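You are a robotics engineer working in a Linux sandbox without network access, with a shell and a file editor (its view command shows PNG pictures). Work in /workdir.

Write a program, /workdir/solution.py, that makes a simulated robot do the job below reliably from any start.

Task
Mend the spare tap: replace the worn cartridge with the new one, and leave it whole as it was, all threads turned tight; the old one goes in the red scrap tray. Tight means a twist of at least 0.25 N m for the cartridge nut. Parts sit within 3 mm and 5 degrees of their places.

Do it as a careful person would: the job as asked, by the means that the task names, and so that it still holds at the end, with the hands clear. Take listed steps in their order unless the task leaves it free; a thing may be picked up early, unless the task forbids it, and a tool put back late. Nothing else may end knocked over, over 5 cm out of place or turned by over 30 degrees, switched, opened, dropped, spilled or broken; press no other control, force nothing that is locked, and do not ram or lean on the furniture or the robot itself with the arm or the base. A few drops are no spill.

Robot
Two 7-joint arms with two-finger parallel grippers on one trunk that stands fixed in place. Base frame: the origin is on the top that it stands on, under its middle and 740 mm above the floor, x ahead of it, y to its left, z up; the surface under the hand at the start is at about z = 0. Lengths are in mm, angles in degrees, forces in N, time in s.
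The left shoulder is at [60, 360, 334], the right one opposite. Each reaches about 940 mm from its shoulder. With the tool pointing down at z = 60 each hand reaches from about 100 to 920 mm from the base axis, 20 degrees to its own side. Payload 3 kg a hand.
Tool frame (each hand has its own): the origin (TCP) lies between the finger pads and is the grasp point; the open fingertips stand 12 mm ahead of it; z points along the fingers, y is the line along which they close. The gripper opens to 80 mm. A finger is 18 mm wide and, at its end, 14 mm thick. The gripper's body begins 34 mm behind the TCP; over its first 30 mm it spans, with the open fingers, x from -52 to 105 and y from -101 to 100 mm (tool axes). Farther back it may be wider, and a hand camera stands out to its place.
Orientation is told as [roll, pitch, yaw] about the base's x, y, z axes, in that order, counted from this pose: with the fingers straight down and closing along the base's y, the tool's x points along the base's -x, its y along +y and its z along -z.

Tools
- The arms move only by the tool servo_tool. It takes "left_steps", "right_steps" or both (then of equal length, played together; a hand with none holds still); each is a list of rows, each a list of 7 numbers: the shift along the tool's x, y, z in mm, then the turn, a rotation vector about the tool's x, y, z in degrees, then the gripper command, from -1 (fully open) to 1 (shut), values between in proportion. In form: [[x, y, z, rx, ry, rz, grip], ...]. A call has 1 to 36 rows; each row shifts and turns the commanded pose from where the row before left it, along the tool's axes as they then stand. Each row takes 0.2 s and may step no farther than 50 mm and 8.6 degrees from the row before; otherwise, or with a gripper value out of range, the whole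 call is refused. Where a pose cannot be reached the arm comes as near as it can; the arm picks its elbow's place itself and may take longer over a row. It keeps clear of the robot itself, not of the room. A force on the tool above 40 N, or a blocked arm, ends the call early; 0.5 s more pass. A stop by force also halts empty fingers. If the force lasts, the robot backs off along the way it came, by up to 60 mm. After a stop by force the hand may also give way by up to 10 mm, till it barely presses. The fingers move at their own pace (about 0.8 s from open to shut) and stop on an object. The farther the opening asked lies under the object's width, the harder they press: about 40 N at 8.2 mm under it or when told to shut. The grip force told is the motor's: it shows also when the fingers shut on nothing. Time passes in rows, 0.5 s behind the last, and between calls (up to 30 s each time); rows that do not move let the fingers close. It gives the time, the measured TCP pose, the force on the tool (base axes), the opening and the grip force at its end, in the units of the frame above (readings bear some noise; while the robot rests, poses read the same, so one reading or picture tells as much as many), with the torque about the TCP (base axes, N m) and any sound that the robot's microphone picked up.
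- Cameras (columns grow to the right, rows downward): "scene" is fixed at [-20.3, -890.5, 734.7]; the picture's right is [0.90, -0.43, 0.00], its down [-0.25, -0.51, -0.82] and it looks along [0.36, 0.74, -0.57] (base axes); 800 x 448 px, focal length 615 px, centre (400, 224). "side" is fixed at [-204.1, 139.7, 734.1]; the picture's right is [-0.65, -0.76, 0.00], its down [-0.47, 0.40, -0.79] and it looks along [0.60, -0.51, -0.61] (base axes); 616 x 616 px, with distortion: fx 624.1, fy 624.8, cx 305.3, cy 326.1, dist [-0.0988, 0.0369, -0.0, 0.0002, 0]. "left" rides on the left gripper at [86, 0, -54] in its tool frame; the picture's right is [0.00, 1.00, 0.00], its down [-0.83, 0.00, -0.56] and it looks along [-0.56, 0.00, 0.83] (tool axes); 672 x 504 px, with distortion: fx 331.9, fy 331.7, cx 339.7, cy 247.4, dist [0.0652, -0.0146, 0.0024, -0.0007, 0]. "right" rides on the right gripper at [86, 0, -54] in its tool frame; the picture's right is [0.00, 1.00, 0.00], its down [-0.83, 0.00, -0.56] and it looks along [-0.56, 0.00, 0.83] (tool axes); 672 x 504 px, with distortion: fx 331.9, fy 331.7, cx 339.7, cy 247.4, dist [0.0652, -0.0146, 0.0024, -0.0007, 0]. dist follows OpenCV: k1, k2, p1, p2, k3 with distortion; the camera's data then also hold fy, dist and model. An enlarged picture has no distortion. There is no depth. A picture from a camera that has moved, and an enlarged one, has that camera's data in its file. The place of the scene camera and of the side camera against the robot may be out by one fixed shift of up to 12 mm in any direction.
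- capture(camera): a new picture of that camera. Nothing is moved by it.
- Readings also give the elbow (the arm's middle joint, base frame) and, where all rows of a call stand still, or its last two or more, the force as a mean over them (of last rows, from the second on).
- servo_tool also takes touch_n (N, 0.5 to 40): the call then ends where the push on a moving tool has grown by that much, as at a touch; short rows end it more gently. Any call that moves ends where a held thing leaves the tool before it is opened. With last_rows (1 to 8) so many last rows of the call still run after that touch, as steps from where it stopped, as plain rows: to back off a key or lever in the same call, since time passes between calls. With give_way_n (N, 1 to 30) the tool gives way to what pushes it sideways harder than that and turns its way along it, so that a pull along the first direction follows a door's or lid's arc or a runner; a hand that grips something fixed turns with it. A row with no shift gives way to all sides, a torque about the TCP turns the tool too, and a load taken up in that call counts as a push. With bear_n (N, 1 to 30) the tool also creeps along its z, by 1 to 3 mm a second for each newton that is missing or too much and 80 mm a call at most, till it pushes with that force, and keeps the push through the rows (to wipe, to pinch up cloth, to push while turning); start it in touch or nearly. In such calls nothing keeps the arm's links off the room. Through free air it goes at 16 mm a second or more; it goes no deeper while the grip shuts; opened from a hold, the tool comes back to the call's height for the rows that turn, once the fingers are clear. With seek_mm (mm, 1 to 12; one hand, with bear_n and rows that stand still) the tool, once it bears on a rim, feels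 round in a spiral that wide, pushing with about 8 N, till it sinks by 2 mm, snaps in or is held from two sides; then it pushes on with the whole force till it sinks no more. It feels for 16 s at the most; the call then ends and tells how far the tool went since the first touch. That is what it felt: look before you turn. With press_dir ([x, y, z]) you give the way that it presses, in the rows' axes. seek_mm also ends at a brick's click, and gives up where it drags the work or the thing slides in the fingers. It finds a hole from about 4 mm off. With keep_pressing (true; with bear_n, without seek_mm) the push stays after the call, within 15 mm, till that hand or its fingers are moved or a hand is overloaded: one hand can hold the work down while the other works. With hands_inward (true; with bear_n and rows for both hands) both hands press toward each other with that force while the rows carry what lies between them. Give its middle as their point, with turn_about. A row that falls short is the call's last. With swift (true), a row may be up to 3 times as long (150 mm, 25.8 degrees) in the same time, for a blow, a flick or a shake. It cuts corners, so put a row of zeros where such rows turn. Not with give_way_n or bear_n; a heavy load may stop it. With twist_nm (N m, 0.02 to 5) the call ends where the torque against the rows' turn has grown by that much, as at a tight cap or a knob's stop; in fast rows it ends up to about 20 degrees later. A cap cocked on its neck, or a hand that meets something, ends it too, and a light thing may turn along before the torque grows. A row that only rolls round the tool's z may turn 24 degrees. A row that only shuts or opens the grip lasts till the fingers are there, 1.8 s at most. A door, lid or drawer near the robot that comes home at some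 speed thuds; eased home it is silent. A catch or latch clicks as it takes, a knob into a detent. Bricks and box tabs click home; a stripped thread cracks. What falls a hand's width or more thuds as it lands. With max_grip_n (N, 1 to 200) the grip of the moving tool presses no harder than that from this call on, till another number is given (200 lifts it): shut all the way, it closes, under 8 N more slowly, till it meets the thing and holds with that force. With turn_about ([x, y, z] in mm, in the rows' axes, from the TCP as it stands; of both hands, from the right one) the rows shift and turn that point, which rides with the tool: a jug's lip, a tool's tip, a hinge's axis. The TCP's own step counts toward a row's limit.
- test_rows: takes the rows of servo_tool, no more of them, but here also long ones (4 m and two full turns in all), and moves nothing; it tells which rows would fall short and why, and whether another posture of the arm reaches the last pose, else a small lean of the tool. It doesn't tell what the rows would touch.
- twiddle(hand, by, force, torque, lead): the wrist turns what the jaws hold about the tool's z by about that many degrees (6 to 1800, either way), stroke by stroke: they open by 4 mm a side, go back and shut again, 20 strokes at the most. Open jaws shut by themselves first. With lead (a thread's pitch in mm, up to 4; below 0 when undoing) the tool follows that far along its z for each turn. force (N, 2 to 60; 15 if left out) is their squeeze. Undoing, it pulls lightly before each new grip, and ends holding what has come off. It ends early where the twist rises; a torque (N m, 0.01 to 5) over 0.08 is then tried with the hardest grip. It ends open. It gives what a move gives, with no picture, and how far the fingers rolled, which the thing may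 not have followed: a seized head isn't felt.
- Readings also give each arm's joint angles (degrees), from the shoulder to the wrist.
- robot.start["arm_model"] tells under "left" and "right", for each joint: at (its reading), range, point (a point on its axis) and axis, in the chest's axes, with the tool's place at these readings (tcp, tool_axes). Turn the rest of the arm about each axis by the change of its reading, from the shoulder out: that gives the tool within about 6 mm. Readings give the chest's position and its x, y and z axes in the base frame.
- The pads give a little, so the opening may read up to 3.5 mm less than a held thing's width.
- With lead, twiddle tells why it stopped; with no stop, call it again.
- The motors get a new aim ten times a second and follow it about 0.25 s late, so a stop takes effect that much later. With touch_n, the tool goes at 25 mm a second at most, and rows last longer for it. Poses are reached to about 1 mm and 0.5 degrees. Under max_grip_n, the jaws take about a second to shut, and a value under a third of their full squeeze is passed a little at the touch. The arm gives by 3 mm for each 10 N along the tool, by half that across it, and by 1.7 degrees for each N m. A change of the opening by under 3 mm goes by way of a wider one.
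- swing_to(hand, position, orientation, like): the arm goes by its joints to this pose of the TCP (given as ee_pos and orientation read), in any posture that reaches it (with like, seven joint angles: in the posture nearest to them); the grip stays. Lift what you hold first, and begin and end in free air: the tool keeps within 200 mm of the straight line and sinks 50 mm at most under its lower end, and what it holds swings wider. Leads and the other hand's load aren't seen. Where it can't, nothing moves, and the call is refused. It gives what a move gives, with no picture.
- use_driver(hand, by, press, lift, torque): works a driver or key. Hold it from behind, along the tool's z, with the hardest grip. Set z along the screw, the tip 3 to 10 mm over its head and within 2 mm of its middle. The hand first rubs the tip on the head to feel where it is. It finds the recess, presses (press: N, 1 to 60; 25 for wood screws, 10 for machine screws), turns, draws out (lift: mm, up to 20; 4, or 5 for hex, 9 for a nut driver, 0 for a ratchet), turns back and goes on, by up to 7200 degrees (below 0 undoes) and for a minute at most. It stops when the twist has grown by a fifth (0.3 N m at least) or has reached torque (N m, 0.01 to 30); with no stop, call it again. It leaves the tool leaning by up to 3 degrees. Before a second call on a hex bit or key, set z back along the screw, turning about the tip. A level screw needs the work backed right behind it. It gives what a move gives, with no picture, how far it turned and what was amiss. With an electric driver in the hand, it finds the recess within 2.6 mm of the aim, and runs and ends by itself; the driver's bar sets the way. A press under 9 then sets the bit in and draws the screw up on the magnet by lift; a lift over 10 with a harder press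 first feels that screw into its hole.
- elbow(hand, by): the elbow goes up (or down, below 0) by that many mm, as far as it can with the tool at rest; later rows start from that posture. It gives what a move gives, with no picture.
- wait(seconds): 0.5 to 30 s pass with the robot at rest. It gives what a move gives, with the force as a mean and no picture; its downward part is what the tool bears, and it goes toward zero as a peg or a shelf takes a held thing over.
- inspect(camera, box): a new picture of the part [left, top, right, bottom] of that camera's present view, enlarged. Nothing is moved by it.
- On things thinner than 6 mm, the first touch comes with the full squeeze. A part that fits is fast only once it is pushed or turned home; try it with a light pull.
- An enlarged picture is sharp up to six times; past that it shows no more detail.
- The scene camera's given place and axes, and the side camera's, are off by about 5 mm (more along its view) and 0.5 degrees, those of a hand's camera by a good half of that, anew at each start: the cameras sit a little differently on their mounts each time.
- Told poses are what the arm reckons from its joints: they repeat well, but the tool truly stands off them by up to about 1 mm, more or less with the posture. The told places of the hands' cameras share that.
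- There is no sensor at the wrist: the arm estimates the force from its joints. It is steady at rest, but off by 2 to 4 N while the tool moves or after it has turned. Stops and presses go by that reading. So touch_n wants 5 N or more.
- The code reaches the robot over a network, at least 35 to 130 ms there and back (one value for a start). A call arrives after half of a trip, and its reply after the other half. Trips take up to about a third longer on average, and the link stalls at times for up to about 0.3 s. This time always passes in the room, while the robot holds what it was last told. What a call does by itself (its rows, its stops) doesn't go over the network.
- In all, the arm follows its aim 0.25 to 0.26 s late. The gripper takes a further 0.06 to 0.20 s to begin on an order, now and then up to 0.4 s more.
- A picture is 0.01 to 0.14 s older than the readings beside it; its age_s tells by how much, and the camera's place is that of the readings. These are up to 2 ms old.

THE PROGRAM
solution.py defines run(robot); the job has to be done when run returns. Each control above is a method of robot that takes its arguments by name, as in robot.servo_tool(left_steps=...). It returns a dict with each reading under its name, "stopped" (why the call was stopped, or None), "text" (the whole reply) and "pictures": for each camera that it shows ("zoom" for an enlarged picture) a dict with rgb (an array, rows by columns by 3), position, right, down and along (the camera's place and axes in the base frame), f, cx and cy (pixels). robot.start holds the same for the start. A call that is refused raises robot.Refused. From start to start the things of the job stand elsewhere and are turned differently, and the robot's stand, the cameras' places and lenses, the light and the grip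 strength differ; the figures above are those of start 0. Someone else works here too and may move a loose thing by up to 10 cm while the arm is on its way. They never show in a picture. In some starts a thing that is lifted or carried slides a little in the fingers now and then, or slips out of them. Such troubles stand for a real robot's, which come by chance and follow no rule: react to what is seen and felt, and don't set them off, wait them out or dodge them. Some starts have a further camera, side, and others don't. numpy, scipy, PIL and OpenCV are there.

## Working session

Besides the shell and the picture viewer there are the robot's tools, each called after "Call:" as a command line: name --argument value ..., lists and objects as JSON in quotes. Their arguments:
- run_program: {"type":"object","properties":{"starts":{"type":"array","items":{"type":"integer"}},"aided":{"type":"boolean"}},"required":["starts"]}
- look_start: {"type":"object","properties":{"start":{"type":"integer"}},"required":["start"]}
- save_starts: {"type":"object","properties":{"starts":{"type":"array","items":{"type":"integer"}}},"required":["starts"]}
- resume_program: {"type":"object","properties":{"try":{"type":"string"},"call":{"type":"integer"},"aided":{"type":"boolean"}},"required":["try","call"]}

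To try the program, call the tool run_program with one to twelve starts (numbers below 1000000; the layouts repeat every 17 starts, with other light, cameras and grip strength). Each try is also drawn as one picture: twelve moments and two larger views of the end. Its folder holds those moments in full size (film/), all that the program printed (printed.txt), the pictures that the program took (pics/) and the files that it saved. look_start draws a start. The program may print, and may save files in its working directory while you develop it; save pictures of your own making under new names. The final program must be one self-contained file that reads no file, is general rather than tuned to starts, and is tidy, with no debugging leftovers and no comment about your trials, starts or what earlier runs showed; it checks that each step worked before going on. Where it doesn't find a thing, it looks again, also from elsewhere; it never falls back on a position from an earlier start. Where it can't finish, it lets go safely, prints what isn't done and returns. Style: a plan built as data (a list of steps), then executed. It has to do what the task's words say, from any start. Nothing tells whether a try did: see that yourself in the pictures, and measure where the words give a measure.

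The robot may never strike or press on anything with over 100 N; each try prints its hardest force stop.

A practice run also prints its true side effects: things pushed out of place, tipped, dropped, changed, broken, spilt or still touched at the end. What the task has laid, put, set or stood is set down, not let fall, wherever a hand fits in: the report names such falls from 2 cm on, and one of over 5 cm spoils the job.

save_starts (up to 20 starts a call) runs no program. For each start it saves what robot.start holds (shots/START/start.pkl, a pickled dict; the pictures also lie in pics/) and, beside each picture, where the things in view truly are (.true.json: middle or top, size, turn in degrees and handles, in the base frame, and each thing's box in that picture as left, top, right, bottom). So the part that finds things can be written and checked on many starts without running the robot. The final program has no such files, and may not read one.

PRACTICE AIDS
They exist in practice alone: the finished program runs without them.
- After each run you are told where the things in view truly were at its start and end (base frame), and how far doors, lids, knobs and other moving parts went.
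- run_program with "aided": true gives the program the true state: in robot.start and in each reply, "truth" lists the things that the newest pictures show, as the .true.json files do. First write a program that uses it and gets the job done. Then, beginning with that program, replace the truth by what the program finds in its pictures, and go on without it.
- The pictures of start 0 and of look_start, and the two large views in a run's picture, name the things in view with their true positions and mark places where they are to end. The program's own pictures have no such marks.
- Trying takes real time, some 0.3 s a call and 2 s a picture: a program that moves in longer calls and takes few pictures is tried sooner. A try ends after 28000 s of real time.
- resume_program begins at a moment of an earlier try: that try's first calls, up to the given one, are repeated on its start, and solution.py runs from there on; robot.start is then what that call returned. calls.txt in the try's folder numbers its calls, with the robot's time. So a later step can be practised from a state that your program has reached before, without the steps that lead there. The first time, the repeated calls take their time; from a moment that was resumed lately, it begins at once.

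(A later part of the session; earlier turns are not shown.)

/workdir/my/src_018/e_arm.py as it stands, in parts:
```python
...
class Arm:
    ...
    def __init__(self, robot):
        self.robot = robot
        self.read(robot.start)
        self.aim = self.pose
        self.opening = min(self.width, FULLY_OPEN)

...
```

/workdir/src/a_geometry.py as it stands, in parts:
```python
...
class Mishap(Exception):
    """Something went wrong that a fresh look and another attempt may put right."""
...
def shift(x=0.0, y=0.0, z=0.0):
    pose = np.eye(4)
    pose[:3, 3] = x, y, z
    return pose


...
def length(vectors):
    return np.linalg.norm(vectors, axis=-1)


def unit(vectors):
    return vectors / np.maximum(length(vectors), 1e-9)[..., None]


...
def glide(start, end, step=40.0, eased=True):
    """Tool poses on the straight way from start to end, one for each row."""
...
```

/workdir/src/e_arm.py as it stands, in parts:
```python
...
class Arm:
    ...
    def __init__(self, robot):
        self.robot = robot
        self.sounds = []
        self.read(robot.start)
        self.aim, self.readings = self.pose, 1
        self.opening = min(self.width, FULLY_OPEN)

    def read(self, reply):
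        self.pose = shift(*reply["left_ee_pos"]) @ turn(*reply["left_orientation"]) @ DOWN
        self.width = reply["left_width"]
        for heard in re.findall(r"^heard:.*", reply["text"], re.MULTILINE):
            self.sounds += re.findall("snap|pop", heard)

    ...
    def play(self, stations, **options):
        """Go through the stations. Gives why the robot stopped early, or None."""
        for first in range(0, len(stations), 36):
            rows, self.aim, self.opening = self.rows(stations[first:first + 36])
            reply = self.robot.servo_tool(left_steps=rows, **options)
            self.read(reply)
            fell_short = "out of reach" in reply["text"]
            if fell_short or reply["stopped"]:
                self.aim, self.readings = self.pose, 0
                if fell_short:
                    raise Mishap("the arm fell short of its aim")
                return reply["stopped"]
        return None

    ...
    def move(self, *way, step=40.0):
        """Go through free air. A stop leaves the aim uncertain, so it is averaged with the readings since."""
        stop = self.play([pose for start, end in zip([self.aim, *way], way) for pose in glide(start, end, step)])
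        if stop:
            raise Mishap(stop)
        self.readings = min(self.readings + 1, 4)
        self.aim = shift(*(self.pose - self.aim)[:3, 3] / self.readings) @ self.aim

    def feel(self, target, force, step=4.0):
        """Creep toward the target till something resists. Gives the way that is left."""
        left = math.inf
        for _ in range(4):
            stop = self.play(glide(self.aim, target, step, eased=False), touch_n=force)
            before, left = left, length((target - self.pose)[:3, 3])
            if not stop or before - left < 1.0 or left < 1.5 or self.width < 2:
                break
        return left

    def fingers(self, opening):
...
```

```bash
            raise Mishap("the fingers met something on the way to it")
        self.shut_on(thing)

    def shut_on(self, thing):
        self.arm.fingers(0)
        if not -4 < self.arm.width - thing.grip_width < 4.5:
            raise Mishap("the fingers did not shut on it")
        self.held, self.hold = thing, inverse(self.arm.pose) @ self.poses.pop(thing)
        self.square_up_stem()

    def has_hold(self):
        return self.held is not None and self.arm.width > 0.6 * self.held.grip_width

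    def check_hold(self):
        if not self.has_hold():
            raise Mishap("it slipped out")

    def let_go(self, floor):
        """Open the fingers, back away from what they held, and see that it stays."""
        thing, self.held = self.held, None
        self.poses[thing] = settled(thing.shape, self.arm.pose @ self.hold, floor)
        self.arm.fingers(opening_for(thing))
        self.arm.move(backed_off(self.arm.aim, HOVER), step=25)
        self.arm.fingers(FULLY_OPEN)
        self.confirm(thing)

    def free_spots(self):
        """Places on the table with room around them, the handiest first."""
        tap = self.poses[TAP][:2, 3]
        spots = tap + lattice(span(210, 15), span(210, 15), [0])[:, :2]
        to_idle_arm = length(spots - IDLE_SHOULDER)
        room = cKDTree(self.obstacles()[:, :2]).query(spots)[0]
        usable = (room > 35) & (spots[:, 0] > 110) & (to_idle_arm > 215) & (abs(length(spots - OWN_SHOULDER) - 530) < 210)
        merit = (np.minimum(room, 80) - 0.08 * length(spots - tap)
                 - 0.3 * np.maximum(0, 260 - to_idle_arm) - 0.3 * np.maximum(0, 200 - length(spots)))
        chosen = []
        for i in np.argsort(-merit):
            if usable[i] and len(chosen) < 8 and all(length(spots[i] - spot) > 35 for spot in chosen):
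                chosen.append(spots[i])
        return chosen

    def resting_tools(self, spots, floor):
        """Tool poses that rest the held thing on one of the spots, as near to upright as can be."""
        thing, points = self.held, self.obstacles(*([TRAY] if floor else []))
        hand, now = hand_shape(opening_for(thing)), tool_yaw(self.arm.aim)
        upright = math.degrees(math.atan2(self.hold[0, 2], -self.hold[2, 2]))
        for tilt, spot in itertools.product((0, 8, -8, 16, -16, 90, -90, 100, -100), spots):
            lean, ranked = wrapped(upright + tilt), []
            for yaw in now + np.arange(0, 360, 20) if abs(lean) < 58 else ():
                tool = tool_pose((0, 0, 0), yaw, lean)
                tool = shift(*spot - (tool @ self.hold)[:2, 3], floor - lowest(thing.shape, tool @ self.hold)) @ tool
                if lowest(hand, tool) > floor + 1.5 and crowding(tool) < 10:
                    gap = min(clearance(shape, raised(pose, rise), points) for rise in (0, 35)
                              for shape, pose in ((hand, tool), (thing.shape, tool @ self.hold)))
                    if gap > 8:
                        ranked.append((0.04 * abs(tool_yaw(tool) - now) - min(gap, 25), tool))
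            yield from (tool for _, tool in sorted(ranked, key=lambda entry: entry[0])[:4])

    def set_down(self, on=None):
        """Rest the held thing on a free spot of the table, or in the middle of the tray."""
        thing, arm = self.held, self.arm
        spots, floor = ([self.poses[TRAY][:2, 3]], TRAY_FLOOR) if on is TRAY else (self.free_spots(), 0.0)
        for _ in range(3):
            before = self.hold
            self.go_to_first(((raised(tool, 40), [raised(tool, -3), backed_off(tool, HOVER)], None)
                              for tool in self.resting_tools(spots, floor)), "a place for it")
            view = self.measure_hold()
            if view is None or tilt_of(inverse(before) @ self.hold) < 4:
                break
        if on is TRAY and view and not self.still_there(TRAY, view):
            del self.poses[TRAY]
            self.search(TRAY)
            raise Misplaced("the tray was not seen under it")
        doubt = 0 if view else 18
        gap = lowest(thing.shape, arm.pose @ self.hold) - floor
        target = raised(arm.aim, -gap - 1.5 - doubt)
        arm.move(raised(target, 12 + 2 * doubt), step=15)
        if arm.feel(target, force=7, step=3) > 8 + 2 * doubt:
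            raise Mishap("something is in its way")
        self.check_hold()
        self.let_go(floor)

    def recover(self, thing):
        """After a mishap: get the hand clear, and forget where the thing was unless it is still held."""
        arm = self.arm
        arm.play([arm.aim] * 3)
        if not self.has_hold():
            self.held = None
            self.poses.pop(thing, None)
            if arm.opening == 0 and arm.width > 3:
                arm.fingers(arm.width + 15)
        with suppress(Mishap):
            back = arm.aim if self.held else backed_off(arm.aim, 40)
            arm.move(back, raised(back, max(0, 175 - back[2, 3])), step=20)
        if not self.held:
            arm.fingers(FULLY_OPEN)

    def stand_down(self):
        """Put down whatever is held, and get the hand clear."""
        thing, arm = self.held, self.arm
        with suppress(Mishap):
            if self.has_hold():
                self.set_down()
        with suppress(Mishap):
            if self.has_hold():
                arm.feel(raised(arm.aim, -arm.aim[2, 3]), force=7)
        self.held = None
        with suppress(Mishap):
            self.recover(thing)


E
cat > src/h_job.py <<'E'
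# ---------------------------------------------------------------- the job

def rolled(start, angle):
    """Rows that turn the hand about its own axis, anticlockwise for an angle above 0."""
    count = max(1, math.ceil(abs(angle) / 23))
    return [start @ turn(yaw=-angle * row / count) for row in range(count + 1)]


class Repair(Hands):
    """The steps that the plan is made of."""

    def __init__(self, robot):
        super().__init__(robot)
        self.stroke = None     # the yaws between which the hand can turn the nut
        self.fast = set()      # parts that were felt to go home
        self.misses = 0        # times running that a part did not go onto the tap

    def clear_idle_arm(self):
        away = -135.0
        position = moved(shift(*IDLE_SHOULDER) @ turn(yaw=away), (450, 0, 430))
        reply = self.robot.swing_to(hand="right", position=position.tolist(), orientation=[0, 0, away],
                                    like=[away, -15, 0, 120, 0, 70, 0])
        if length(reply["right_ee_pos"] - position) > 50:
            raise Unfinished("the right arm did not get out of the way")
        self.arm.fingers(FULLY_OPEN)

    def find_stroke(self):
        nut = moved(self.seat_of(NUT), (0, 0, NUT.grip_height - 2))
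        middle = easiest_yaw(nut)
        for half in (110, 80, 55, 45, 35, 25):
            sweep = [tool_pose(nut, middle + side * (half + 3)) for side in (0, -1, 1)]
            if self.way_to(tool_pose(nut + (0, 0, 120), middle), *sweep):
                self.stroke = (middle - half, middle + half)
                return
        raise Unfinished("the hand has no room to turn the nut")

    def take_off(self, thing):
        self.persist(thing, self.is_aside, self.set_down)

    def scrap(self, thing):
        self.persist(thing, self.is_scrapped, lambda: self.set_down(on=TRAY))

    def fit(self, thing):
        def drawback(grip):
            """Grips that would need an awkward yaw at the tap come later."""
            yaw = tool_yaw(self.seat_of(thing) @ grip)
            return 0 if thing.round else np.clip(2 * max(self.stroke[0] - yaw, yaw - self.stroke[1]) + 10, 0, 50)

        self.persist(thing, self.is_fitted, self.put_on_tap, drawback)

    def look_over(self):
        """With the hand lifted clear, see that the worn cartridge is still in the tray."""
        self.scrap(WORN)
        if self.arm.pose[2, 3] < 250:
            self.check_bench()

    def is_aside(self, thing):
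        return abs(self.poses[thing][2, 3]) < 2 and tilt_of(self.poses[thing]) < 5

    def is_scrapped(self, thing):
        points = moved(inverse(self.poses[TRAY]) @ self.poses[thing], thing.shape.cloud)
        return np.abs(points[:, :2]).max() < 52 and points[:, 2].min() < TRAY_FLOOR + 3

    def is_fitted(self, thing):
        error = inverse(self.seat_of(thing)) @ self.poses[thing]
        return (thing in self.fast and length(error[:3, 3]) < 3 and tilt_of(error) < 4
                and (thing is not LEVER or abs(bearing(error[:3, 0])) < 3))

    def persist(self, thing, is_done, put, drawback=lambda grip: 0):
        """Pick the thing up and put it where it belongs, till it is seen to be there."""
        checked = False
        for _ in range(16):
            try:
                if not checked:
                    self.check_bench()
                    checked = True
                if self.held is None:
                    if thing not in self.poses:
                        self.search(thing, near=self.arm.pose[:3, 3])
                    if is_done(thing):
                        return
                    self.pick_up(thing, drawback)
                put()
            except Misplaced as change:
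                print(f"  {thing.name}: {change}")
            except Mishap as mishap:
                print(f"  {thing.name}: {mishap}")
                self.recover(thing)
        raise Unfinished(f"the {thing.name} could not be put in its place")

    def pick_up(self, thing, drawback):
        pose = self.poses[thing]
        self.fast.discard(thing)
        if thing is NUT and self.on_tap(pose) and pose[2, 3] < NUT.seat + THREAD_LENGTH + 1.5 and tilt_of(pose) < 5:
            self.unscrew()
        else:
            self.grasp(thing, drawback)
        self.arm.move(raised(self.arm.aim, self.lift_needed(thing, self.arm.pose @ self.hold)), step=14)
        self.check_hold()

    def tool_at_seat(self, seat):
        """The tool pose that puts the held thing in this seat."""
        if self.held.round:
            yaw = self.stroke[1] if self.held is NUT else np.mean(self.stroke)
            seat = seat @ turn(yaw=yaw - tool_yaw(seat @ inverse(self.hold)))
        return seat @ inverse(self.hold)

    def seat_as_seen(self, thing, view):
        """The thing's seat, going by where the tap is in the same picture as the held thing."""
        stack = Shape(*(Shape(part.shape, at=pose) for part, pose in self.poses.items() if part is TAP or self.on_tap(pose)))
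        fit = refine(stack, np.eye(4), [view], [], (0.6, 0.6, 0, 0, 0, 0))
        return (fit.pose if fit.share > 0.4 and length(fit.pose[:3, 3]) < 2.5 else np.eye(4)) @ self.seat_of(thing)

    def put_on_tap(self):
        """Lower the held thing into its seat. If it is badly held for that, set it down for a new grip."""
        thing, arm = self.held, self.arm
        above = thing.entry - thing.seat
        rest = THREAD_LENGTH if thing is NUT else 0
        tool, view = self.tool_at_seat(self.seat_of(thing)), None
        way = self.misses < 3 and tilt_of(tool) > 162 and self.way_to(raised(tool, above + 25), raised(tool, rest - 6))
        if way:
            arm.move(*way)
            view = self.measure_hold()
        if view:
            tool = self.tool_at_seat(self.seat_as_seen(thing, view))
        if not (view and tilt_of(tool) > 162 and arm.reaches([raised(tool, above + 25), raised(tool, rest - 5)])
                and clearance(hand_shape(thing.grip_width), raised(tool, rest), self.obstacles()) > 0.5):
            self.misses = 0
            return self.set_down()
        if self.misses:
            tool = shift(*moved(turn(yaw=120 * self.misses), (0.8, 0, 0))) @ tool
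        if tilt_of(inverse(arm.aim) @ tool) > 2:
            arm.move(raised(tool, above + 25))
        arm.move(raised(tool, above + 5), step=10)
        self.misses += 1
        arm.sounds.clear()
        short = arm.feel(raised(tool, rest - 4), force=10) - 4
        self.check_hold()
        if short > (5 if thing.snaps else 2.2):
            raise Mishap(f"it stopped {short:.0f} mm short of its seat")
        if thing is NUT:
            self.screw_down()
        elif thing.snaps:
            self.press_home(tool)
        self.misses = 0
        self.fast.add(thing)
        self.let_go(thing.seat)

    def press_home(self, tool):
        """Press till the catch is heard to take, then ease off."""
        arm = self.arm
        start = arm.aim
        for depth in (4, 7, 10):
            arm.play([raised(start, -depth / 2), raised(start, -depth)])
            is_home = arm.sounds[-1:] == ["snap"] and arm.pose[2, 3] < tool[2, 3] + 2.5
            if is_home:
                break
        arm.play([raised(arm.aim, arm.pose[2, 3] - arm.aim[2, 3] - 1.5)])
        if not is_home:
            raise Mishap("it did not snap in")

    def nut_grip(self, yaw, height):
        return tool_pose(moved(self.poses[TAP], (0, 0, height + NUT.grip_height)), yaw)

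    def regrip_nut(self, yaw, height):
        """Let go of the nut, whose foot is at this height, and take hold of it at another yaw."""
        arm = self.arm
        self.held, self.poses[NUT] = None, raised(self.poses[TAP], height)
        square = self.nut_grip(tool_yaw(arm.aim), height + 0.5)
        stop = arm.play([NUT.grip_width + 12, *glide(arm.aim, square), *rolled(square, yaw - tool_yaw(square))])
        if stop:
            raise Mishap(stop)
        arm.move(arm.aim)
        arm.play([self.nut_grip(yaw, height + 0.5)])
        self.shut_on(NUT)

    def unscrew(self):
        """Turn the nut stroke by stroke till it follows a light pull."""
        arm, (first, last) = self.arm, self.stroke
        height = self.poses[NUT][2, 3]
        self.go_to_first([(self.nut_grip(first, height + HOVER), [], None)], "it")
        self.confirm(NUT)
        arm.move(self.nut_grip(first, height + 30))
        if arm.feel(self.nut_grip(first, height + 0.5), force=9) > 3:
            raise Mishap("the fingers met something on the way to it")
        self.shut_on(NUT)
        for _ in range(math.ceil(360 * (THREAD_TURNS + 2) / (last - first))):
            height = min(height + THREAD_PITCH * (last - first) / 360, NUT.seat + THREAD_LENGTH)
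            arm.play(rolled(self.nut_grip(first, height + 1.5), last - first))
            before, slack = arm.pose[2, 3], arm.aim
            arm.play([raised(slack, 1.5), raised(slack, 3)])
            self.check_hold()
            if arm.pose[2, 3] - before > 1.8:
                return
            arm.play([raised(slack, -1)])
            self.regrip_nut(first, height)
        self.held = None
        raise Mishap("it does not come loose")

    def screw_down(self):
        """Turn the nut stroke by stroke till two strokes running end at the tightening twist."""
        arm, (first, last) = self.arm, self.stroke
        turned, stops = 0.0, 0
        while stops < 2 and turned < 360 * (THREAD_TURNS + 1.5):
            self.regrip_nut(last, NUT.seat + max(0, THREAD_LENGTH - THREAD_PITCH * turned / 360))
            stop = arm.play(rolled(raised(arm.aim, -1.2), first - last), twist_nm=TIGHTENING_TWIST)
            self.check_hold()
            turned += last - tool_yaw(arm.pose)
            stops = stops + 1 if stop else 0
        if stops < 2 or turned < 360 * (THREAD_TURNS - 0.6):
            self.held = None
            raise Mishap(f"it did not run down and come tight as it should ({turned / 360:.1f} turns)")


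PLAN = [
    ("turn the right arm out of the way", Repair.clear_idle_arm),
    ("find the tap", Repair.find_tap),
    ("measure where the tap stands", Repair.measure_tap),
    ("find the scrap tray and the new cartridge", Repair.map_bench),
    ("find room to turn the nut", Repair.find_stroke),
    ("pull the lever off", Repair.take_off, LEVER),
    ("pull the dome off", Repair.take_off, DOME),
    ("unscrew the cartridge nut", Repair.take_off, NUT),
    ("put the worn cartridge in the scrap tray", Repair.scrap, WORN),
    ("put the new cartridge in", Repair.fit, NEW),
    ("screw the cartridge nut tight", Repair.fit, NUT),
    ("press the dome on", Repair.fit, DOME),
    ("press the lever on", Repair.fit, LEVER),
    ("lift the hand clear and look the bench over", Repair.look_over),
]


def run(robot):
    repair = Repair(robot)
    for number, (title, step, *arguments) in enumerate(PLAN):
        print(title)
        try:
            step(repair, *arguments)
        except (Unfinished, Mishap, robot.Refused) as reason:
            print(f"Stopped: {reason}. Not done: {'; '.join(title for title, *_ in PLAN[number:])}.")
            repair.stand_down()
            return
    print("The tap is mended.")
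E
python3 - <<'E'
s=open('/workdir/src/a_geometry.py').read()
s=s.replace('''class Unfinished(''','''class Misplaced(Mishap):
    """A thing was found to stand elsewhere than thought, before any harm was done."""


class Unfinished(''')
open('/workdir/src/a_geometry.py','w').write(s)
E
cat > dev/tail.py <<'E'


# ======== dev only: logs and picture dumps; the truth is stored but never used
import pickle, time, sys, os
LOG=open('log.txt','w')
_print=print
def log(*a): _print(*a,file=LOG,flush=True)
def print(*a):
    log(*a)
    if a[0].startswith(('  ','Stopped','The tap')): _print(a[0][:110])
def fmt(P): return 'None' if P is None else '%s yaw %.1f tilt %.1f'%(P[:3,3].round(1).tolist(),bearing(P[:3,0]),tilt_of(P))
class Spy:
    def __init__(s,r): s.r=r; s.n=0; s.tests=0
    def __getattr__(s,k): return getattr(s.r,k)
    def test_rows(s,**k):
        r=s.r.test_rows(**k)
        if 'short' in r['text']: log('      ? fails',r['text'][:150].replace('\n',' '))
        return r
    def servo_tool(s,**k):
        r=s.r.servo_tool(**k); st=k.pop('left_steps')
        extra=[l[:90] for l in r['text'].split('\n') if not l.startswith(('left_','right_','chest','left joints','right joints','stops so'))]
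        log('      .',sys._getframe(2).f_code.co_name,sys._getframe(3).f_code.co_name,len(st),k or '',r['left_ee_pos'],r['left_orientation'],'lag',(r['left_ee_pos']-JOB[0].arm.aim[:3,3]).round(1).tolist(),'F',np.round(r['left_contact_force']).tolist(),'Tz',r['left_ft_torque'][2],'w',r['left_width'],r['left_grasp_force'],extra)
        return r
    def inspect(s,**k):
        r=s.r.inspect(**k); j=JOB[0]; f=sys._getframe(2); names=[]; t=None
        while f and f.f_code.co_name!='run':
            names.append(f.f_code.co_name); t=t or f.f_locals.get('thing'); f=f.f_back
        tag=[n for n in names if n in('find_tap','measure_tap','examine','search','confirm','check_bench','measure_hold')][0]
        tag=dict(find_tap='survey',measure_tap='calib',measure_hold='hold',check_bench='bench').get(tag,tag)
        if tag in('examine','search','confirm','hold'): tag+=' '+t.name
        pic=dict(r['pictures']['zoom']); pic.update(truth=r.get('truth'),tool=j.arm.pose,tag=tag,opening=j.arm.width,cast=j.eye.cast,mount=j.eye.mount,poses={k.name:v for k,v in j.poses.items()},hold=j.hold)
        pickle.dump(pic,open('v%03d_%s.pkl'%(s.n,tag.replace(' ','_')),'wb'))
        tn={'lever':'spare tap lever','dome':'tap dome'}.get(t.name,t.name) if t else None
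        log('   picture',s.n,tag,[(o['centre'],o['yaw'],o['tilt']) for o in r.get('truth') or [] if o['name']==tn]); s.n+=1
        return r
JOB=[]; FITS=[]
def wrap(owner,name,after):
    f=owner[name] if isinstance(owner,dict) else getattr(owner,name)
    def g(*a,**k):
        t0=time.process_time(); r=f(*a,**k); after(r,*a,dt=time.process_time()-t0); return r
    owner.__setitem__(name,g) if isinstance(owner,dict) else setattr(owner,name,g)
G=globals()
wrap(Bench,'__init__',lambda r,s,*a,dt:JOB.append(s))
wrap(G,'refine',lambda r,*a,dt:FITS.append(r))
wrap(G,'best_fit',lambda r,*a,dt:FITS.append(r))
wrap(G,'locate',lambda r,t,*a,dt:log('   locate',t.name,'OK' if r is not None else 'NO',fmt(FITS[-1].pose),'share %.2f ev %.0f %.1fs'%(*FITS[-1][1:],dt)))
wrap(G,'calibrate',lambda r,sg,*a,dt:log('   calibrate',len(sg),fmt(r[0]),'lever',fmt(r[1])))
wrap(G,'likely_places',lambda r,t,*a,dt:log('   places',t.name,np.round(r).tolist()))
wrap(G,'find_tray',lambda r,*a,dt:log('   tray',fmt(r)))
wrap(Scout,'still_there',lambda r,s,t,*a,dt:t is TRAY or log('   still',t.name,r,'%.2f'%FITS[-1].share))
wrap(Scout,'measure_hold',lambda r,s,dt:log('   hold',s.held.name,fmt(DOWN@s.hold)))
wrap(Scout,'thin_clutter',lambda r,s,dt:np.save('clutter.npy',s.clutter))
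wrap(Scout,'search',lambda r,s,t,*a,dt:print('    found %s %s'%(t.name,fmt(s.poses[t]))))
wrap(Repair,'seat_as_seen',lambda r,s,t,*a,dt:log('   seat',t.name,fmt(FITS[-1].pose),'share %.2f'%FITS[-1].share,'stroke',np.round(s.stroke)))
_run=run
def run(robot):
    cv2.setNumThreads(1)
    _run(Spy(robot)); log('cpu',time.process_time())
E
cat > dev/build.sh <<'E'
#!/bin/bash
cd /workdir; cat src/[a-h]_*.py > solution.py; [ "$1" = final ] || cat dev/tail.py $1 >> solution.py; python3 -m py_compile solution.py && wc -l solution.py
E
chmod +x dev/build.sh; dev/build.sh; python3 -m pyflakes solution.py 2>&1 | head; df -h /workdir | tail -1; cat dev/fake.py | head -50
```

```text
1484 solution.py
python3.13: No module named pyflakes
/dev/vda        252G  2.2G   80G   3% /
"""kinematic stand-in for the robot, to shake out plain errors"""
import sys,pickle,os,numpy as np,runpy,time
os.makedirs('/tmp/fake',exist_ok=True); os.chdir('/tmp/fake')
G=runpy.run_path('/workdir/solution.py'); G=G['run'].__globals__; globals().update({k:v for k,v in G.items() if not k.startswith('__')})
class Fake:
    class Refused(Exception): pass
    def __init__(s,n):
        s.start=pickle.load(open(f'/workdir/shots/{n}/start.pkl','rb'))
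        import json,glob
        tr={}
        for f in glob.glob(f'/workdir/shots/{n}/pics/*.true.json'):
            for o in json.load(open(f))['things']: tr[o['name'],tuple(o.get('centre',()))]=o
        s.start['truth']=list(tr.values())
        s.P={t:p for t,(p,o) in true_poses(s.start).items()}
        tap=shift(*s.P[DOME][:2,3])
        for t in (LEVER,DOME,NUT,WORN): s.P[t]=raised(tap,t.seat)
        s.T=shift(*s.start['left_ee_pos'])@turn(*s.start['left_orientation'])@DOWN; s.w=80; s.held=None; s.t=0
    def rep(s):
        c=tool_coordinates(s.T)
        return {'left_ee_pos':c[:3],'left_orientation':c[3:],'left_width':s.w,'left_contact_force':[0,0,0],'text':'clock %.0f'%s.t,'stopped':None}
    def swing_to(s,**k): return s.rep()
    def twiddle(s,**k): return s.rep()
    def test_rows(s,left_steps):
        assert len(left_steps)<=36; return {'text':'every row is in reach'}
    def servo_tool(s,left_steps,**k):
        s.t+=.6
        for r in left_steps:
            s.t+=.2
            assert length(np.array(r[:3]))<=50 and (length(np.array(r[3:6]))<=8.6 or (abs(r[5])<=24 and not any(r[:5]))),r
            d=shift(*r[:3]); d[:3,:3]=Rotation.from_rotvec(r[3:6],degrees=True).as_matrix(); s.T=s.T@d
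            w=40*(1-r[6])
            if s.held and w>s.held.grip_width: s.held=None; s.t+=.6
            if not s.held:
                s.w=w
                if w==0:
                    t=min((t for t in s.P if t.grip_width),key=lambda t:length(moved(s.P[t],(0,0,t.grip_height))-s.T[:3,3])-t.grip_width/5)
                    s.held=t; s.h=inverse(s.T)@s.P[t]; s.w=t.grip_width; s.t+=.6
            if s.held: s.P[s.held]=s.T@s.h
        return s.rep()
    def inspect(s,**k):
        N={v:k for k,v in NAMES.items()}
        return {'pictures':{'zoom':{}},'truth':[dict(name=N[t],centre=moved(p,MID[t]).round().tolist(),yaw=round(bearing(p[:3,0])-90),tilt=0,foot_top_z=[p[2,3]]) for t,p in s.P.items()]}
t=time.time(); f=Fake(int(sys.argv[1])); run(f); print(f.t,time.time()-t)
```

```bash
cd /workdir && grep -h "^screw" runs/018_start7/log.txt | tail -3; python3 - <<'E'
s=open('src/e_arm.py').read()
s=s.replace('''            fell_short = "out of reach" in reply["text"]
            if fell_short or reply["stopped"]:
                self.aim, self.readings = self.pose, 0
                if fell_short:
                    raise Mishap("the arm fell short of its aim")
                return reply["stopped"]
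''','''            stop = "the arm fell short of its aim" if "out of reach" in reply["text"] else reply["stopped"]
            if stop:
                self.aim, self.readings = self.pose, 0
                return stop
''')
open('src/e_arm.py','w').write(s)
E
grep -h -o "stopped in row [0-9]* ([a-z ]*): .*" runs/*/printed.txt runs/*/log.txt | sed 's/row [0-9]*//; s/[0-9.]\+/N/g' | cut -c1-170 | sort | uniq -c | sort -rn | head -20
```

```text
screw 880 None
screw 1099 stopped in row 11 (left hand): the torque grew by the amount asked; the commanded pose is now the measured one
screw 1114 stopped in row 4 (left hand): the torque grew by the amount asked; the commanded pose is now the measured one
     33 stopped in  (left hand): the force on the tool changed by as much as was asked; the commanded pose now lies on the row's line, as far along as the tool got"]
     22 stopped in  (left hand): the force on the tool changed by as much']
     11 stopped in  (left hand): the force on the tool changed by as muc']
     10 stopped in  (left hand): the torque grew by the amount asked; the commanded pose is now the measured one
      6 stopped in  (left hand): the torque grew by the amount asked; the']
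      4 stopped in  (left hand): the torque grew by the amount asked; th']
      2 stopped in  (left hand): the held thing left the tool; the commanded pose is now the measured one']
      2 stopped in  (left hand): the force on the tool passed its limit at N N (the readings are from after the stop); the commanded pose is now the measured one']
      2 stopped in  (left hand): the force on the tool changed by as much as was asked; the commanded pose now lies on the row's line, as far along as the tool got ['stops so far
      1 stopped in  (left hand): the torque grew by the amount asked; the commanded pose is now the measured one']
      1 stopped in  (left hand): the held thing left the tool; the commanded pose is now the measured one stopped in row N (left hand): the held thing left the tool; the commande
      1 stopped in  (left hand): the force on the tool passed its limit at N N (the readings are from after the stop); the commanded pose is now the measured one ['stops so far: 
      1 stopped in  (left hand): the force on the tool changed by as much as was asked; the commanded pose now lies on the row's line, as far along as the tool got ["stopped in r
      1 stopped in  (left hand): the force on the tool changed by as much as was asked; the commanded pose now lies on the row's line, as far along as the tool got ["left joints 
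      1 stopped in  (left hand): the force on the tool changed by as much as was asked; the commanded pose now lies on the row's line, as far along as the tool got
```

```bash
cd /workdir && python3 - <<'E'
s=open('src/e_arm.py').read()
s=s.replace('''        left = math.inf
        for _ in range(4):
            stop = self.play(glide(self.aim, target, step, eased=False), touch_n=force)
            before, left = left, length((target - self.pose)[:3, 3])
            if not stop or before - left < 1.0 or left < 1.5 or self.width < 2:
                break
        return left
''','''        way, left = unit((target - self.aim)[:3, 3]), math.inf
        for _ in range(4):
            stop = self.play(glide(self.aim, target, step, eased=False), touch_n=force)
            before, left = left, (target - self.pose)[:3, 3] @ way
            if not stop or "on the row's line" not in stop:
                break
            self.aim = shift(*-left * way) @ target
            if before - left < 1.0 or left < 1.5:
                break
        return left
''').replace('''        self.readings = min(self.readings + 1, 4)
        self.aim = shift(*(self.pose - self.aim)[:3, 3] / self.readings) @ self.aim
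''','''        self.aim = shift(*0.3 * (self.pose - self.aim)[:3, 3]) @ self.aim
''').replace('self.aim, self.readings = self.pose, 0','self.aim = self.pose').replace('self.aim, self.readings = self.pose, 1','self.aim = self.pose').replace('so it is averaged with the readings since','so it is drawn toward the readings')
open('src/e_arm.py','w').write(s)
s=open('src/h_job.py').read()
s=s.replace("stops = stops + 1 if stop else 0",'stops = stops + 1 if stop and "torque" in stop else 0')
open('src/h_job.py','w').write(s)
E
dev/build.sh
```

```text
1484 solution.py
```

Call:
run_program --starts '[1,16]' --aided true

```text
start 1: the program ran to its end; ended at 481 s after 295 calls; force stops 0; side effects: none; picture: runs/019_start1/film.png
truly, at the start (base frame, mm): new cartridge middle [255.0, -49.0, 33.0], turned -4.0 degrees; tap dome middle [235.0, -200.0, 84.0], turned -90.0 degrees; spare tap lever middle [263.0, -200.0, 121.0], turned -90.0 degrees; red scrap tray top [354.0, -112.0, 4.0], turned 164.0 degrees; leaflet middle [557.0, -234.0, 133.0], turned -91.0 degrees; pink baby bottle middle [390.0, -551.0, 53.0], turned -105.0 degrees; blue baby bottle middle [300.0, -551.0, 53.0], turned -80.0 degrees; yellow baby bottle middle [210.0, -551.0, 53.0], turned -70.0 degrees; scrap tray middle [354.0, -112.0, 13.0], turned -16.0 degrees; leaflet middle [574.0, -786.0, 133.0], turned -90.0 degrees; bottle nipple middle [235.0, -651.0, 19.0], turned -90.0 degrees
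truly, at the end (base frame, mm): new cartridge middle [234.0, -200.0, 91.0], turned -90.0 degrees; tap dome middle [235.0, -200.0, 84.0], turned -138.0 degrees; spare tap lever middle [263.0, -200.0, 121.0], turned -90.0 degrees; worn cartridge middle [354.0, -112.0, 37.0], turned -90.0 degrees; red scrap tray top [354.0, -112.0, 4.0], turned 164.0 degrees; leaflet middle [557.0, -234.0, 133.0], turned -91.0 degrees; scrap tray middle [354.0, -112.0, 13.0], turned -16.0 degrees
The tap is mended.

start 16: the program ran to its end; ended at 839 s after 592 calls; force stops 0; side effects: none; picture: runs/019_start16/film.png
truly, at the start (base frame, mm): new cartridge middle [86.0, -229.0, 33.0], turned 58.0 degrees; tap dome middle [185.0, -250.0, 84.0], turned -90.0 degrees; spare tap lever middle [213.0, -250.0, 121.0], turned -90.0 degrees; red scrap tray top [284.0, -107.0, 4.0], turned 99.0 degrees; pink baby bottle middle [340.0, -601.0, 53.0], turned -105.0 degrees; leaflet middle [504.0, -265.0, 133.0], turned -90.0 degrees; blue baby bottle middle [250.0, -601.0, 53.0], turned -80.0 degrees; teal baby t-shirt middle [389.0, 98.0, 25.0], its own corners (two of the hem, then the upper outer ends) [[440.0, 158.0, 6.0], [434.0, 133.0, 5.0], [473.0, 80.0, 9.0], [373.0, 136.0, 10.0]], the middle of its top edge [341.0, 92.0, 9.0], 29% lying open
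truly, at the end (base frame, mm): new cartridge middle [184.0, -250.0, 91.0], turned -90.0 degrees; tap dome middle [185.0, -250.0, 84.0], turned -79.0 degrees; spare tap lever middle [213.0, -249.0, 121.0], turned -88.0 degrees; worn cartridge middle [285.0, -107.0, 37.0], turned -88.0 degrees; red scrap tray top [284.0, -107.0, 4.0], turned 99.0 degrees; leaflet middle [504.0, -265.0, 133.0], turned -90.0 degrees; scrap tray middle [284.0, -107.0, 13.0], turned -81.0 degrees; teal baby t-shirt middle [389.0, 98.0, 25.0], its own corners (two of the hem, then the upper outer ends) [[440.0, 158.0, 6.0], [434.0, 133.0, 5.0], [473.0, 80.0, 9.0], [373.0, 136.0, 10.0]], the middle of its top edge [341.0, 92.0, 9.0], 29% lying open; laundry tray middle [305.0, 95.0, 18.0], turned -90.0 degrees; orange baby t-shirt middle [215.0, 108.0, 23.0], its own corners (two of the hem, then the upper outer ends) [[218.0, 94.0, 9.0], [225.0, 112.0, 5.0], [157.0, 169.0, 5.0], [295.0, 114.0, 5.0]], the middle of its top edge [203.0, 9.0, 6.0], 29% lying open
  dome: it stopped 35 mm short of its seat
  lever: it stopped 17 mm short of its seat
The tap is mended.
```

```bash
cd /workdir; grep -v "^      [.?]" runs/019_start16/log.txt | cut -c1-140 | grep -v "picture.*\(survey\|calib\|bench\)"; grep -c "? fails" runs/019_start*/log.txt; sed -n '/press the dome/,$p' runs/019_start16/log.txt | grep -A7 "seat " | grep "^      \." | cut -c8-190
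```

```text
turn the right arm out of the way
find the tap
measure where the tap stands
   calibrate 13 [0.7, 0.7, 3.3] yaw -0.0 tilt 0.3 lever [185.9, -251.0, 109.0] yaw -0.1 tilt 0.0
find the scrap tray and the new cartridge
   tray [286.0, -108.0, 0.0] yaw 10.0 tilt 0.0
   places new cartridge [[89.0, -226.0, 20.0], [185.0, -206.0, 20.0], [653.0, -246.0, 20.0], [625.0, -82.0, 20.0]]
   picture 13 examine new cartridge [([86.0, -229.0, 33.0], 58.0, 0)]
   picture 14 examine new cartridge [([86.0, -229.0, 33.0], 58.0, 0)]
   locate new cartridge OK [84.7, -230.2, 0.8] yaw 148.2 tilt 0.8 share 0.90 ev 354 5.9s
find room to turn the nut
pull the lever off
   tray [288.0, -108.0, 0.0] yaw 10.0 tilt 0.0
   still new cartridge True 0.70
   picture 16 confirm lever [([213.0, -250.0, 121.0], -90.0, 0)]
   locate lever OK [184.8, -251.0, 108.0] yaw 0.9 tilt 0.0 share 0.79 ev 152 0.7s
   picture 17 hold lever [([307.0, -327.0, 53.0], 90.0, 0)]
   locate lever OK [336.3, -327.5, 41.3] yaw -179.6 tilt 0.3 share 0.85 ev 106 1.0s
   hold lever [0.6, -0.3, -16.3] yaw 179.6 tilt 0.2
   picture 18 confirm lever [([308.0, -328.0, 13.0], 90.0, 0)]
   locate lever OK [336.5, -328.4, 0.0] yaw 179.0 tilt 0.0 share 0.79 ev 148 0.7s
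pull the dome off
   tray [288.0, -106.0, 0.0] yaw 10.0 tilt 0.0
   still new cartridge True 0.76
   still lever True 0.54
   picture 20 confirm dome [([185.0, -250.0, 84.0], -90.0, 0)]
   locate dome OK [185.7, -251.0, 62.0] yaw -0.1 tilt 0.0 share 0.85 ev 104 0.1s
   picture 21 hold dome [([126.0, -116.0, 61.0], -10.0, 0)]
   locate dome OK [126.7, -116.7, 39.8] yaw 80.2 tilt 0.3 share 0.84 ev 88 0.3s
   hold dome [1.7, 0.7, -30.5] yaw -179.9 tilt 0.2
   picture 22 confirm dome [([126.0, -116.0, 22.0], -10.0, 0)]
   locate dome OK [126.6, -117.6, 0.0] yaw 80.1 tilt 0.0 share 0.86 ev 120 0.1s
unscrew the cartridge nut
   tray [288.0, -106.0, 0.0] yaw 10.0 tilt 0.0
   still new cartridge True 0.76
   still lever True 0.54
   still dome True 0.76
   picture 24 confirm cartridge nut [([185.0, -250.0, 85.0], -90.0, 0)]
   locate cartridge nut OK [185.7, -251.0, 74.0] yaw -0.1 tilt 0.0 share 0.93 ev 112 0.1s
   picture 25 hold cartridge nut [([378.0, -162.0, 55.0], 45.0, 8)]
   locate cartridge nut OK [380.9, -162.3, 44.1] yaw 169.9 tilt 8.2 share 0.91 ev 101 0.3s
   hold cartridge nut [1.5, -0.3, -18.5] yaw 174.1 tilt 0.2
   picture 26 confirm cartridge nut [([377.0, -162.0, 12.0], 44.0, 0)]
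   locate cartridge nut OK [378.1, -162.8, 0.0] yaw 169.8 tilt 0.0 share 0.80 ev 108 0.1s
put the worn cartridge in the scrap tray
   tray [288.0, -106.0, 0.0] yaw 10.0 tilt 0.0
   still new cartridge True 0.74
   still lever True 0.56
   still dome True 0.68
   still cartridge nut True 0.87
   picture 28 confirm worn cartridge [([184.0, -250.0, 91.0], -90.0, 0)]
   locate worn cartridge OK [185.4, -251.7, 58.0] yaw 91.7 tilt 0.0 share 0.85 ev 144 0.8s
   picture 29 hold worn cartridge [([284.0, -107.0, 77.0], -88.0, 0)]
   locate worn cartridge OK [285.8, -108.1, 44.9] yaw -58.2 tilt 0.8 share 0.89 ev 97 0.7s
   hold worn cartridge [0.9, 0.9, -60.9] yaw 90.0 tilt 0.1
   tray [284.0, -108.0, 0.0] yaw 10.0 tilt 0.0
   picture 30 confirm worn cartridge [([285.0, -107.0, 37.0], -88.0, 0)]
   locate worn cartridge OK [286.8, -108.2, 4.0] yaw 1.7 tilt 0.0 share 0.82 ev 138 0.7s
put the new cartridge in
   tray [288.0, -106.0, 0.0] yaw 10.0 tilt 0.0
   still new cartridge True 0.74
   still lever True 0.52
   still dome True 0.69
   still cartridge nut True 0.87
   still worn cartridge True 0.70
   picture 32 confirm new cartridge [([86.0, -229.0, 33.0], 58.0, 0)]
   locate new cartridge OK [85.8, -230.5, 0.0] yaw 147.7 tilt 0.0 share 0.87 ev 144 0.6s
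   picture 33 hold new cartridge [([320.0, -210.0, 76.0], -108.0, 8)]
   locate new cartridge OK [324.1, -213.8, 44.4] yaw -12.2 tilt 8.0 share 0.85 ev 83 0.7s
   hold new cartridge [-49.4, 0.9, -38.0] yaw -125.5 tilt 45.3
   picture 34 confirm new cartridge [([323.0, -212.0, 33.0], -109.0, 0)]
   locate new cartridge OK [324.4, -211.9, 0.0] yaw -112.9 tilt 0.0 share 0.88 ev 153 0.6s
   picture 35 confirm new cartridge [([323.0, -212.0, 33.0], -109.0, 0)]
   locate new cartridge OK [325.0, -212.7, 0.0] yaw -18.9 tilt 0.0 share 0.81 ev 133 0.6s
   picture 36 hold new cartridge [([184.0, -251.0, 142.0], -90.0, 0)]
   locate new cartridge OK [184.6, -252.0, 108.7] yaw -59.2 tilt 0.4 share 0.87 ev 96 0.7s
   hold new cartridge [1.2, 1.0, -61.7] yaw 90.0 tilt 0.0
   seat new cartridge [0.1, -0.1, 0.0] yaw 0.0 tilt 0.0 share 0.63 stroke [-174. -104.]
   picture 37 hold new cartridge [([351.0, -252.0, 72.0], 70.0, 0)]
   locate new cartridge OK [351.0, -252.8, 40.0] yaw 160.4 tilt 0.8 share 0.88 ev 87 0.6s
   hold new cartridge [2.2, -0.6, -61.7] yaw -180.0 tilt 0.1
   picture 38 confirm new cartridge [([350.0, -252.0, 33.0], 70.0, 0)]
   locate new cartridge OK [350.5, -252.6, 0.0] yaw 159.4 tilt 0.0 share 0.83 ev 143 0.7s
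   picture 39 confirm new cartridge [([350.0, -252.0, 33.0], 70.0, 0)]
   locate new cartridge OK [350.6, -252.6, 0.0] yaw 160.2 tilt 0.0 share 0.83 ev 141 0.7s
   picture 40 hold new cartridge [([185.0, -251.0, 143.0], -90.0, 0)]
   locate new cartridge OK [186.7, -252.9, 109.8] yaw 8.7 tilt 0.5 share 0.89 ev 98 0.7s
   hold new cartridge [-0.7, 1.1, -62.3] yaw 180.0 tilt 0.2
   seat new cartridge [-0.0, -0.2, 0.0] yaw 0.0 tilt 0.0 share 0.63 stroke [-174. -104.]
   picture 41 confirm new cartridge [([184.0, -250.0, 91.0], -90.0, 0)]
   locate new cartridge OK [186.2, -251.3, 58.0] yaw 91.0 tilt 0.0 share 0.88 ev 152 0.8s
screw the cartridge nut tight
   tray [286.0, -106.0, 0.0] yaw 10.0 tilt 0.0
   still lever True 0.52
   still dome True 0.67
   still cartridge nut True 0.85
   still worn cartridge True 0.69
   picture 43 confirm cartridge nut [([377.0, -162.0, 12.0], 44.0, 0)]
   locate cartridge nut OK [378.1, -162.7, 0.0] yaw 169.8 tilt 0.0 share 0.84 ev 119 0.1s
   picture 44 hold cartridge nut [([186.0, -250.0, 160.0], -65.0, 0)]
   locate cartridge nut OK [186.5, -252.2, 148.9] yaw 60.8 tilt 1.1 share 0.92 ev 108 0.2s
   hold cartridge nut [0.8, 0.8, -18.5] yaw 165.0 tilt 0.1
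   seat cartridge nut [0.4, -0.3, 0.0] yaw 0.0 tilt 0.0 share 0.61 stroke [-174. -104.]
   picture 45 confirm cartridge nut [([185.0, -250.0, 85.0], -84.0, 0)]
   locate cartridge nut OK [185.9, -250.9, 74.0] yaw -28.1 tilt 0.0 share 0.93 ev 110 0.1s
press the dome on
   tray [288.0, -106.0, 0.0] yaw 10.0 tilt 0.0
   still lever True 0.55
   still dome True 0.71
   still worn cartridge True 0.74
   picture 47 confirm dome [([126.0, -116.0, 22.0], -10.0, 0)]
   locate dome OK [127.1, -117.2, 0.0] yaw 80.1 tilt 0.0 share 0.89 ev 130 0.1s
   picture 48 hold dome [([187.0, -245.0, 171.0], -79.0, 0)]
   locate dome NO [200.6, -240.0, 157.0] yaw 6.2 tilt 22.7 share 0.45 ev 4 0.3s
   hold dome [-1.3, 5.1, -31.8] yaw 146.9 tilt 0.1
   picture 49 hold dome [([116.0, -117.0, 62.0], -39.0, 0)]
   locate dome NO [122.8, -105.4, 46.1] yaw 50.6 tilt 23.1 share 0.38 ev -5 0.3s
   hold dome [-1.3, 5.1, -31.8] yaw 146.9 tilt 0.1
   picture 50 confirm dome [([117.0, -117.0, 22.0], -39.0, 0)]
   locate dome OK [117.9, -118.2, 0.0] yaw 50.7 tilt 0.0 share 0.81 ev 107 0.1s
   picture 51 confirm dome [([117.0, -117.0, 22.0], -39.0, 0)]
   locate dome OK [118.1, -118.2, 0.0] yaw 50.7 tilt 0.0 share 0.82 ev 110 0.1s
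   picture 52 hold dome [([191.0, -246.0, 172.0], -79.0, 0)]
   locate dome OK [192.4, -247.5, 150.3] yaw 10.9 tilt 0.7 share 0.88 ev 97 0.3s
   hold dome [-2.1, 0.8, -31.6] yaw 146.9 tilt 0.2
   seat dome [0.1, -0.3, 0.0] yaw 0.0 tilt 0.0 share 0.57 stroke [-174. -104.]
  dome: it stopped 35 mm short of its seat
   picture 53 hold dome [([187.0, -249.0, 171.0], -79.0, 0)]
   locate dome OK [188.0, -250.2, 149.4] yaw 11.0 tilt 0.6 share 0.88 ev 97 0.3s
   hold dome [-2.3, 1.0, -31.5] yaw 146.9 tilt 0.2
   seat dome [0.2, -0.3, 0.0] yaw 0.0 tilt 0.0 share 0.56 stroke [-174. -104.]
   picture 54 confirm dome [([185.0, -250.0, 84.0], -79.0, 0)]
   locate dome OK [185.9, -251.2, 62.0] yaw 10.9 tilt 0.0 share 0.86 ev 104 0.1s
press the lever on
   tray [286.0, -106.0, 0.0] yaw 10.0 tilt 0.0
   still lever True 0.53
   still worn cartridge True 0.71
   picture 56 confirm lever [([308.0, -328.0, 13.0], 90.0, 0)]
   locate lever OK [336.5, -328.1, 0.0] yaw 179.3 tilt 0.0 share 0.73 ev 123 0.6s
   picture 57 hold lever [([212.0, -257.0, 161.0], -86.0, 0)]
   locate lever OK [185.5, -260.1, 148.9] yaw 4.1 tilt 0.7 share 0.91 ev 130 0.9s
   hold lever [-3.3, 0.8, -14.4] yaw 178.5 tilt 0.7
   seat lever [-0.4, 0.3, 0.0] yaw 0.0 tilt 0.0 share 0.58 stroke [-174. -104.]
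  lever: it stopped 17 mm short of its seat
   picture 58 hold lever [([212.0, -250.0, 160.0], -87.0, 1)]
   locate lever OK [185.4, -252.8, 148.3] yaw 3.3 tilt 0.3 share 0.87 ev 121 1.0s
   hold lever [-3.7, 1.0, -14.7] yaw 178.5 tilt 0.8
   seat lever [-0.4, 0.3, 0.0] yaw 0.0 tilt 0.0 share 0.60 stroke [-174. -104.]
   picture 59 confirm lever [([213.0, -249.0, 121.0], -88.0, 0)]
   locate lever OK [185.2, -251.0, 108.0] yaw 1.6 tilt 0.0 share 0.81 ev 155 0.8s
lift the hand clear and look the bench over
   tray [286.0, -108.0, 0.0] yaw 10.0 tilt 0.0
   still worn cartridge True 0.77
The tap is mended.
cpu 54.942085711
runs/019_start1/log.txt:0
runs/019_start16/log.txt:64
 move put_on_tap 4  [188.2, -250.1, 161.2] [0.4, -0.4, -136.0] lag [4.3, 1.9, 0.6] F [-0.0, -1.0, 0.0] Tz -0.03 w 55.2 30.8 ['clock: 757.2']
 feel put_on_tap 18 {'touch_n': 10} [187.8, -250.5, 128.6] [0.3, -0.4, -136.0] lag [3.9, 1.5, 39.0] F [2.0, 1.0, 1.0] Tz 0.13 w 55.2 30.9 ['clock: 759.9', 'stopped in row 10 (left han
 feel put_on_tap 10 {'touch_n': 10} [187.8, -250.6, 128.5] [0.4, -0.4, -136.0] lag [3.9, 1.4, 38.9] F [0.0, 0.0, 1.0] Tz -0.05 w 55.2 31.4 ['clock: 761.0', 'stopped in row 3 (left han
 recover persist 3  [187.8, -250.6, 128.5] [0.4, -0.4, -136.0] lag [3.2, 1.1, -0.1] F [0.0, -0.0, 0.0] Tz -0.04 w 55.2 31.0 ['clock: 762.2']
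 move recover 5  [186.9, -250.3, 174.9] [0.4, -0.4, -135.9] lag [2.3, 1.4, -0.1] F [-1.0, 0.0, -2.0] Tz -0.19 w 55.2 31.0 ['clock: 763.8']
 move put_on_tap 3  [185.6, -250.8, 180.7] [0.4, -0.4, -135.9] lag [1.8, 0.9, 0.1] F [-1.0, 1.0, -2.0] Tz -0.15 w 55.2 30.7 ['clock: 765.2']
 move put_on_tap 4  [184.8, -250.4, 160.1] [0.4, -0.4, -136.0] lag [1.5, 0.8, -0.4] F [-1.0, -1.0, -0.0] Tz -0.08 w 55.2 31.1 ['clock: 767.3']
 feel put_on_tap 18 {'touch_n': 10} [183.8, -251.5, 93.7] [0.3, -0.4, -135.9] lag [0.5, -0.3, 4.2] F [-0.0, -0.0, 0.0] Tz 0.12 w 55.2 31.5 ['clock: 772.0', 'heard: snap', 'stopped in 
 feel put_on_tap 2 {'touch_n': 10} [183.8, -251.5, 93.7] [0.3, -0.4, -135.9] lag [0.5, -0.3, 4.2] F [-0.0, -0.0, 1.0] Tz 0.03 w 55.2 31.4 ['clock: 773.3', 'stopped in row 2 (left hand
 press_home put_on_tap 2  [183.8, -251.5, 93.7] [0.3, -0.4, -135.9] lag [0.5, -0.3, 4.0] F [-2.0, 2.0, 10.0] Tz 0.04 w 55.2 31.1 ['clock: 774.3']
 press_home put_on_tap 1  [183.8, -251.5, 93.7] [0.3, -0.4, -136.0] lag [0.5, -0.3, 1.5] F [-2.0, -1.0, 3.0] Tz 0.05 w 55.2 30.7 ['clock: 775.1']
 fingers let_go 1  [184.6, -251.1, 91.5] [0.3, -0.4, -135.9] lag [1.3, 0.1, -0.7] F [-0.0, 0.0, 0.0] Tz 0.1 w 75.2 0.0 ['clock: 776.1']
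 move let_go 5  [184.8, -251.1, 162.5] [0.3, -0.5, -135.9] lag [1.4, -0.1, 0.3] F [1.0, 0.0, -1.0] Tz 0.03 w 75.2 0.1 ['clock: 777.7']
 move put_on_tap 4  [180.1, -254.5, 143.4] [0.2, -0.8, -175.3] lag [-2.2, -4.5, -0.1] F [2.0, -0.0, 1.0] Tz 0.27 w 37.4 30.8 ['clock: 812.3']
 feel put_on_tap 7 {'touch_n': 10} [180.4, -254.8, 139.4] [0.3, -0.8, -175.3] lag [-1.9, -4.8, 20.9] F [-1.0, -1.0, 2.0] Tz 0.0 w 37.4 31.0 ['clock: 813.7', 'stopped in row 4 (left ha
 feel put_on_tap 6 {'touch_n': 10} [180.4, -254.8, 139.4] [0.2, -0.8, -175.3] lag [-1.9, -4.8, 20.9] F [0.0, 1.0, 0.0] Tz 0.04 w 37.4 31.1 ['clock: 814.9', 'stopped in row 3 (left han
 recover persist 3  [180.4, -254.8, 139.4] [0.2, -0.8, -175.3] lag [-1.3, -3.7, -0.2] F [0.0, 1.0, 0.0] Tz 0.05 w 37.4 30.5 ['clock: 816.1']
 move recover 4  [180.5, -254.3, 174.9] [0.2, -0.8, -175.3] lag [-1.2, -3.2, -0.1] F [1.0, 1.0, -3.0] Tz -0.12 w 37.4 30.8 ['clock: 817.5']
 move put_on_tap 3  [182.1, -252.0, 163.2] [0.3, -0.8, -175.3] lag [-0.6, -1.7, -0.3] F [-0.0, -0.0, -1.0] Tz -0.15 w 37.4 30.7 ['clock: 818.8']
 move put_on_tap 4  [181.1, -250.9, 143.4] [0.2, -0.8, -175.8] lag [-0.4, -1.8, -0.3] F [0.0, -0.0, -1.0] Tz 0.02 w 37.4 30.7 ['clock: 821.5']
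 feel put_on_tap 7 {'touch_n': 10} [182.1, -250.6, 123.7] [0.0, -0.6, -175.7] lag [0.6, -1.5, 5.0] F [3.0, 2.0, -2.0] Tz 0.16 w 37.4 30.7 ['clock: 823.6', 'heard: snap', 'stopped in r
 feel put_on_tap 2 {'touch_n': 10} [182.0, -250.6, 123.7] [0.0, -0.6, -175.7] lag [0.5, -1.5, 5.0] F [1.0, 0.0, 0.0] Tz 0.01 w 37.4 30.9 ['clock: 824.9', 'stopped in row 2 (left hand)
 press_home put_on_tap 2  [182.0, -250.6, 123.7] [0.0, -0.6, -175.6] lag [0.5, -1.4, 4.0] F [4.0, 2.0, 10.0] Tz -0.07 w 37.4 30.9 ['clock: 825.9']
 press_home put_on_tap 1  [182.0, -250.6, 123.7] [0.0, -0.6, -175.6] lag [0.5, -1.4, 1.5] F [4.0, -1.0, 2.0] Tz -0.07 w 37.4 30.4 ['clock: 826.7']
 fingers let_go 1  [182.1, -250.6, 123.6] [0.0, -0.6, -175.6] lag [0.6, -1.4, 1.4] F [0.0, -0.0, 0.0] Tz -0.05 w 58.4 0.1 ['clock: 828.3']
 move let_go 5  [182.1, -249.8, 192.0] [0.3, -1.0, -175.6] lag [-0.3, -0.7, -0.2] F [-1.0, -1.0, -2.0] Tz -0.16 w 58.4 0.1 ['clock: 829.9']
```

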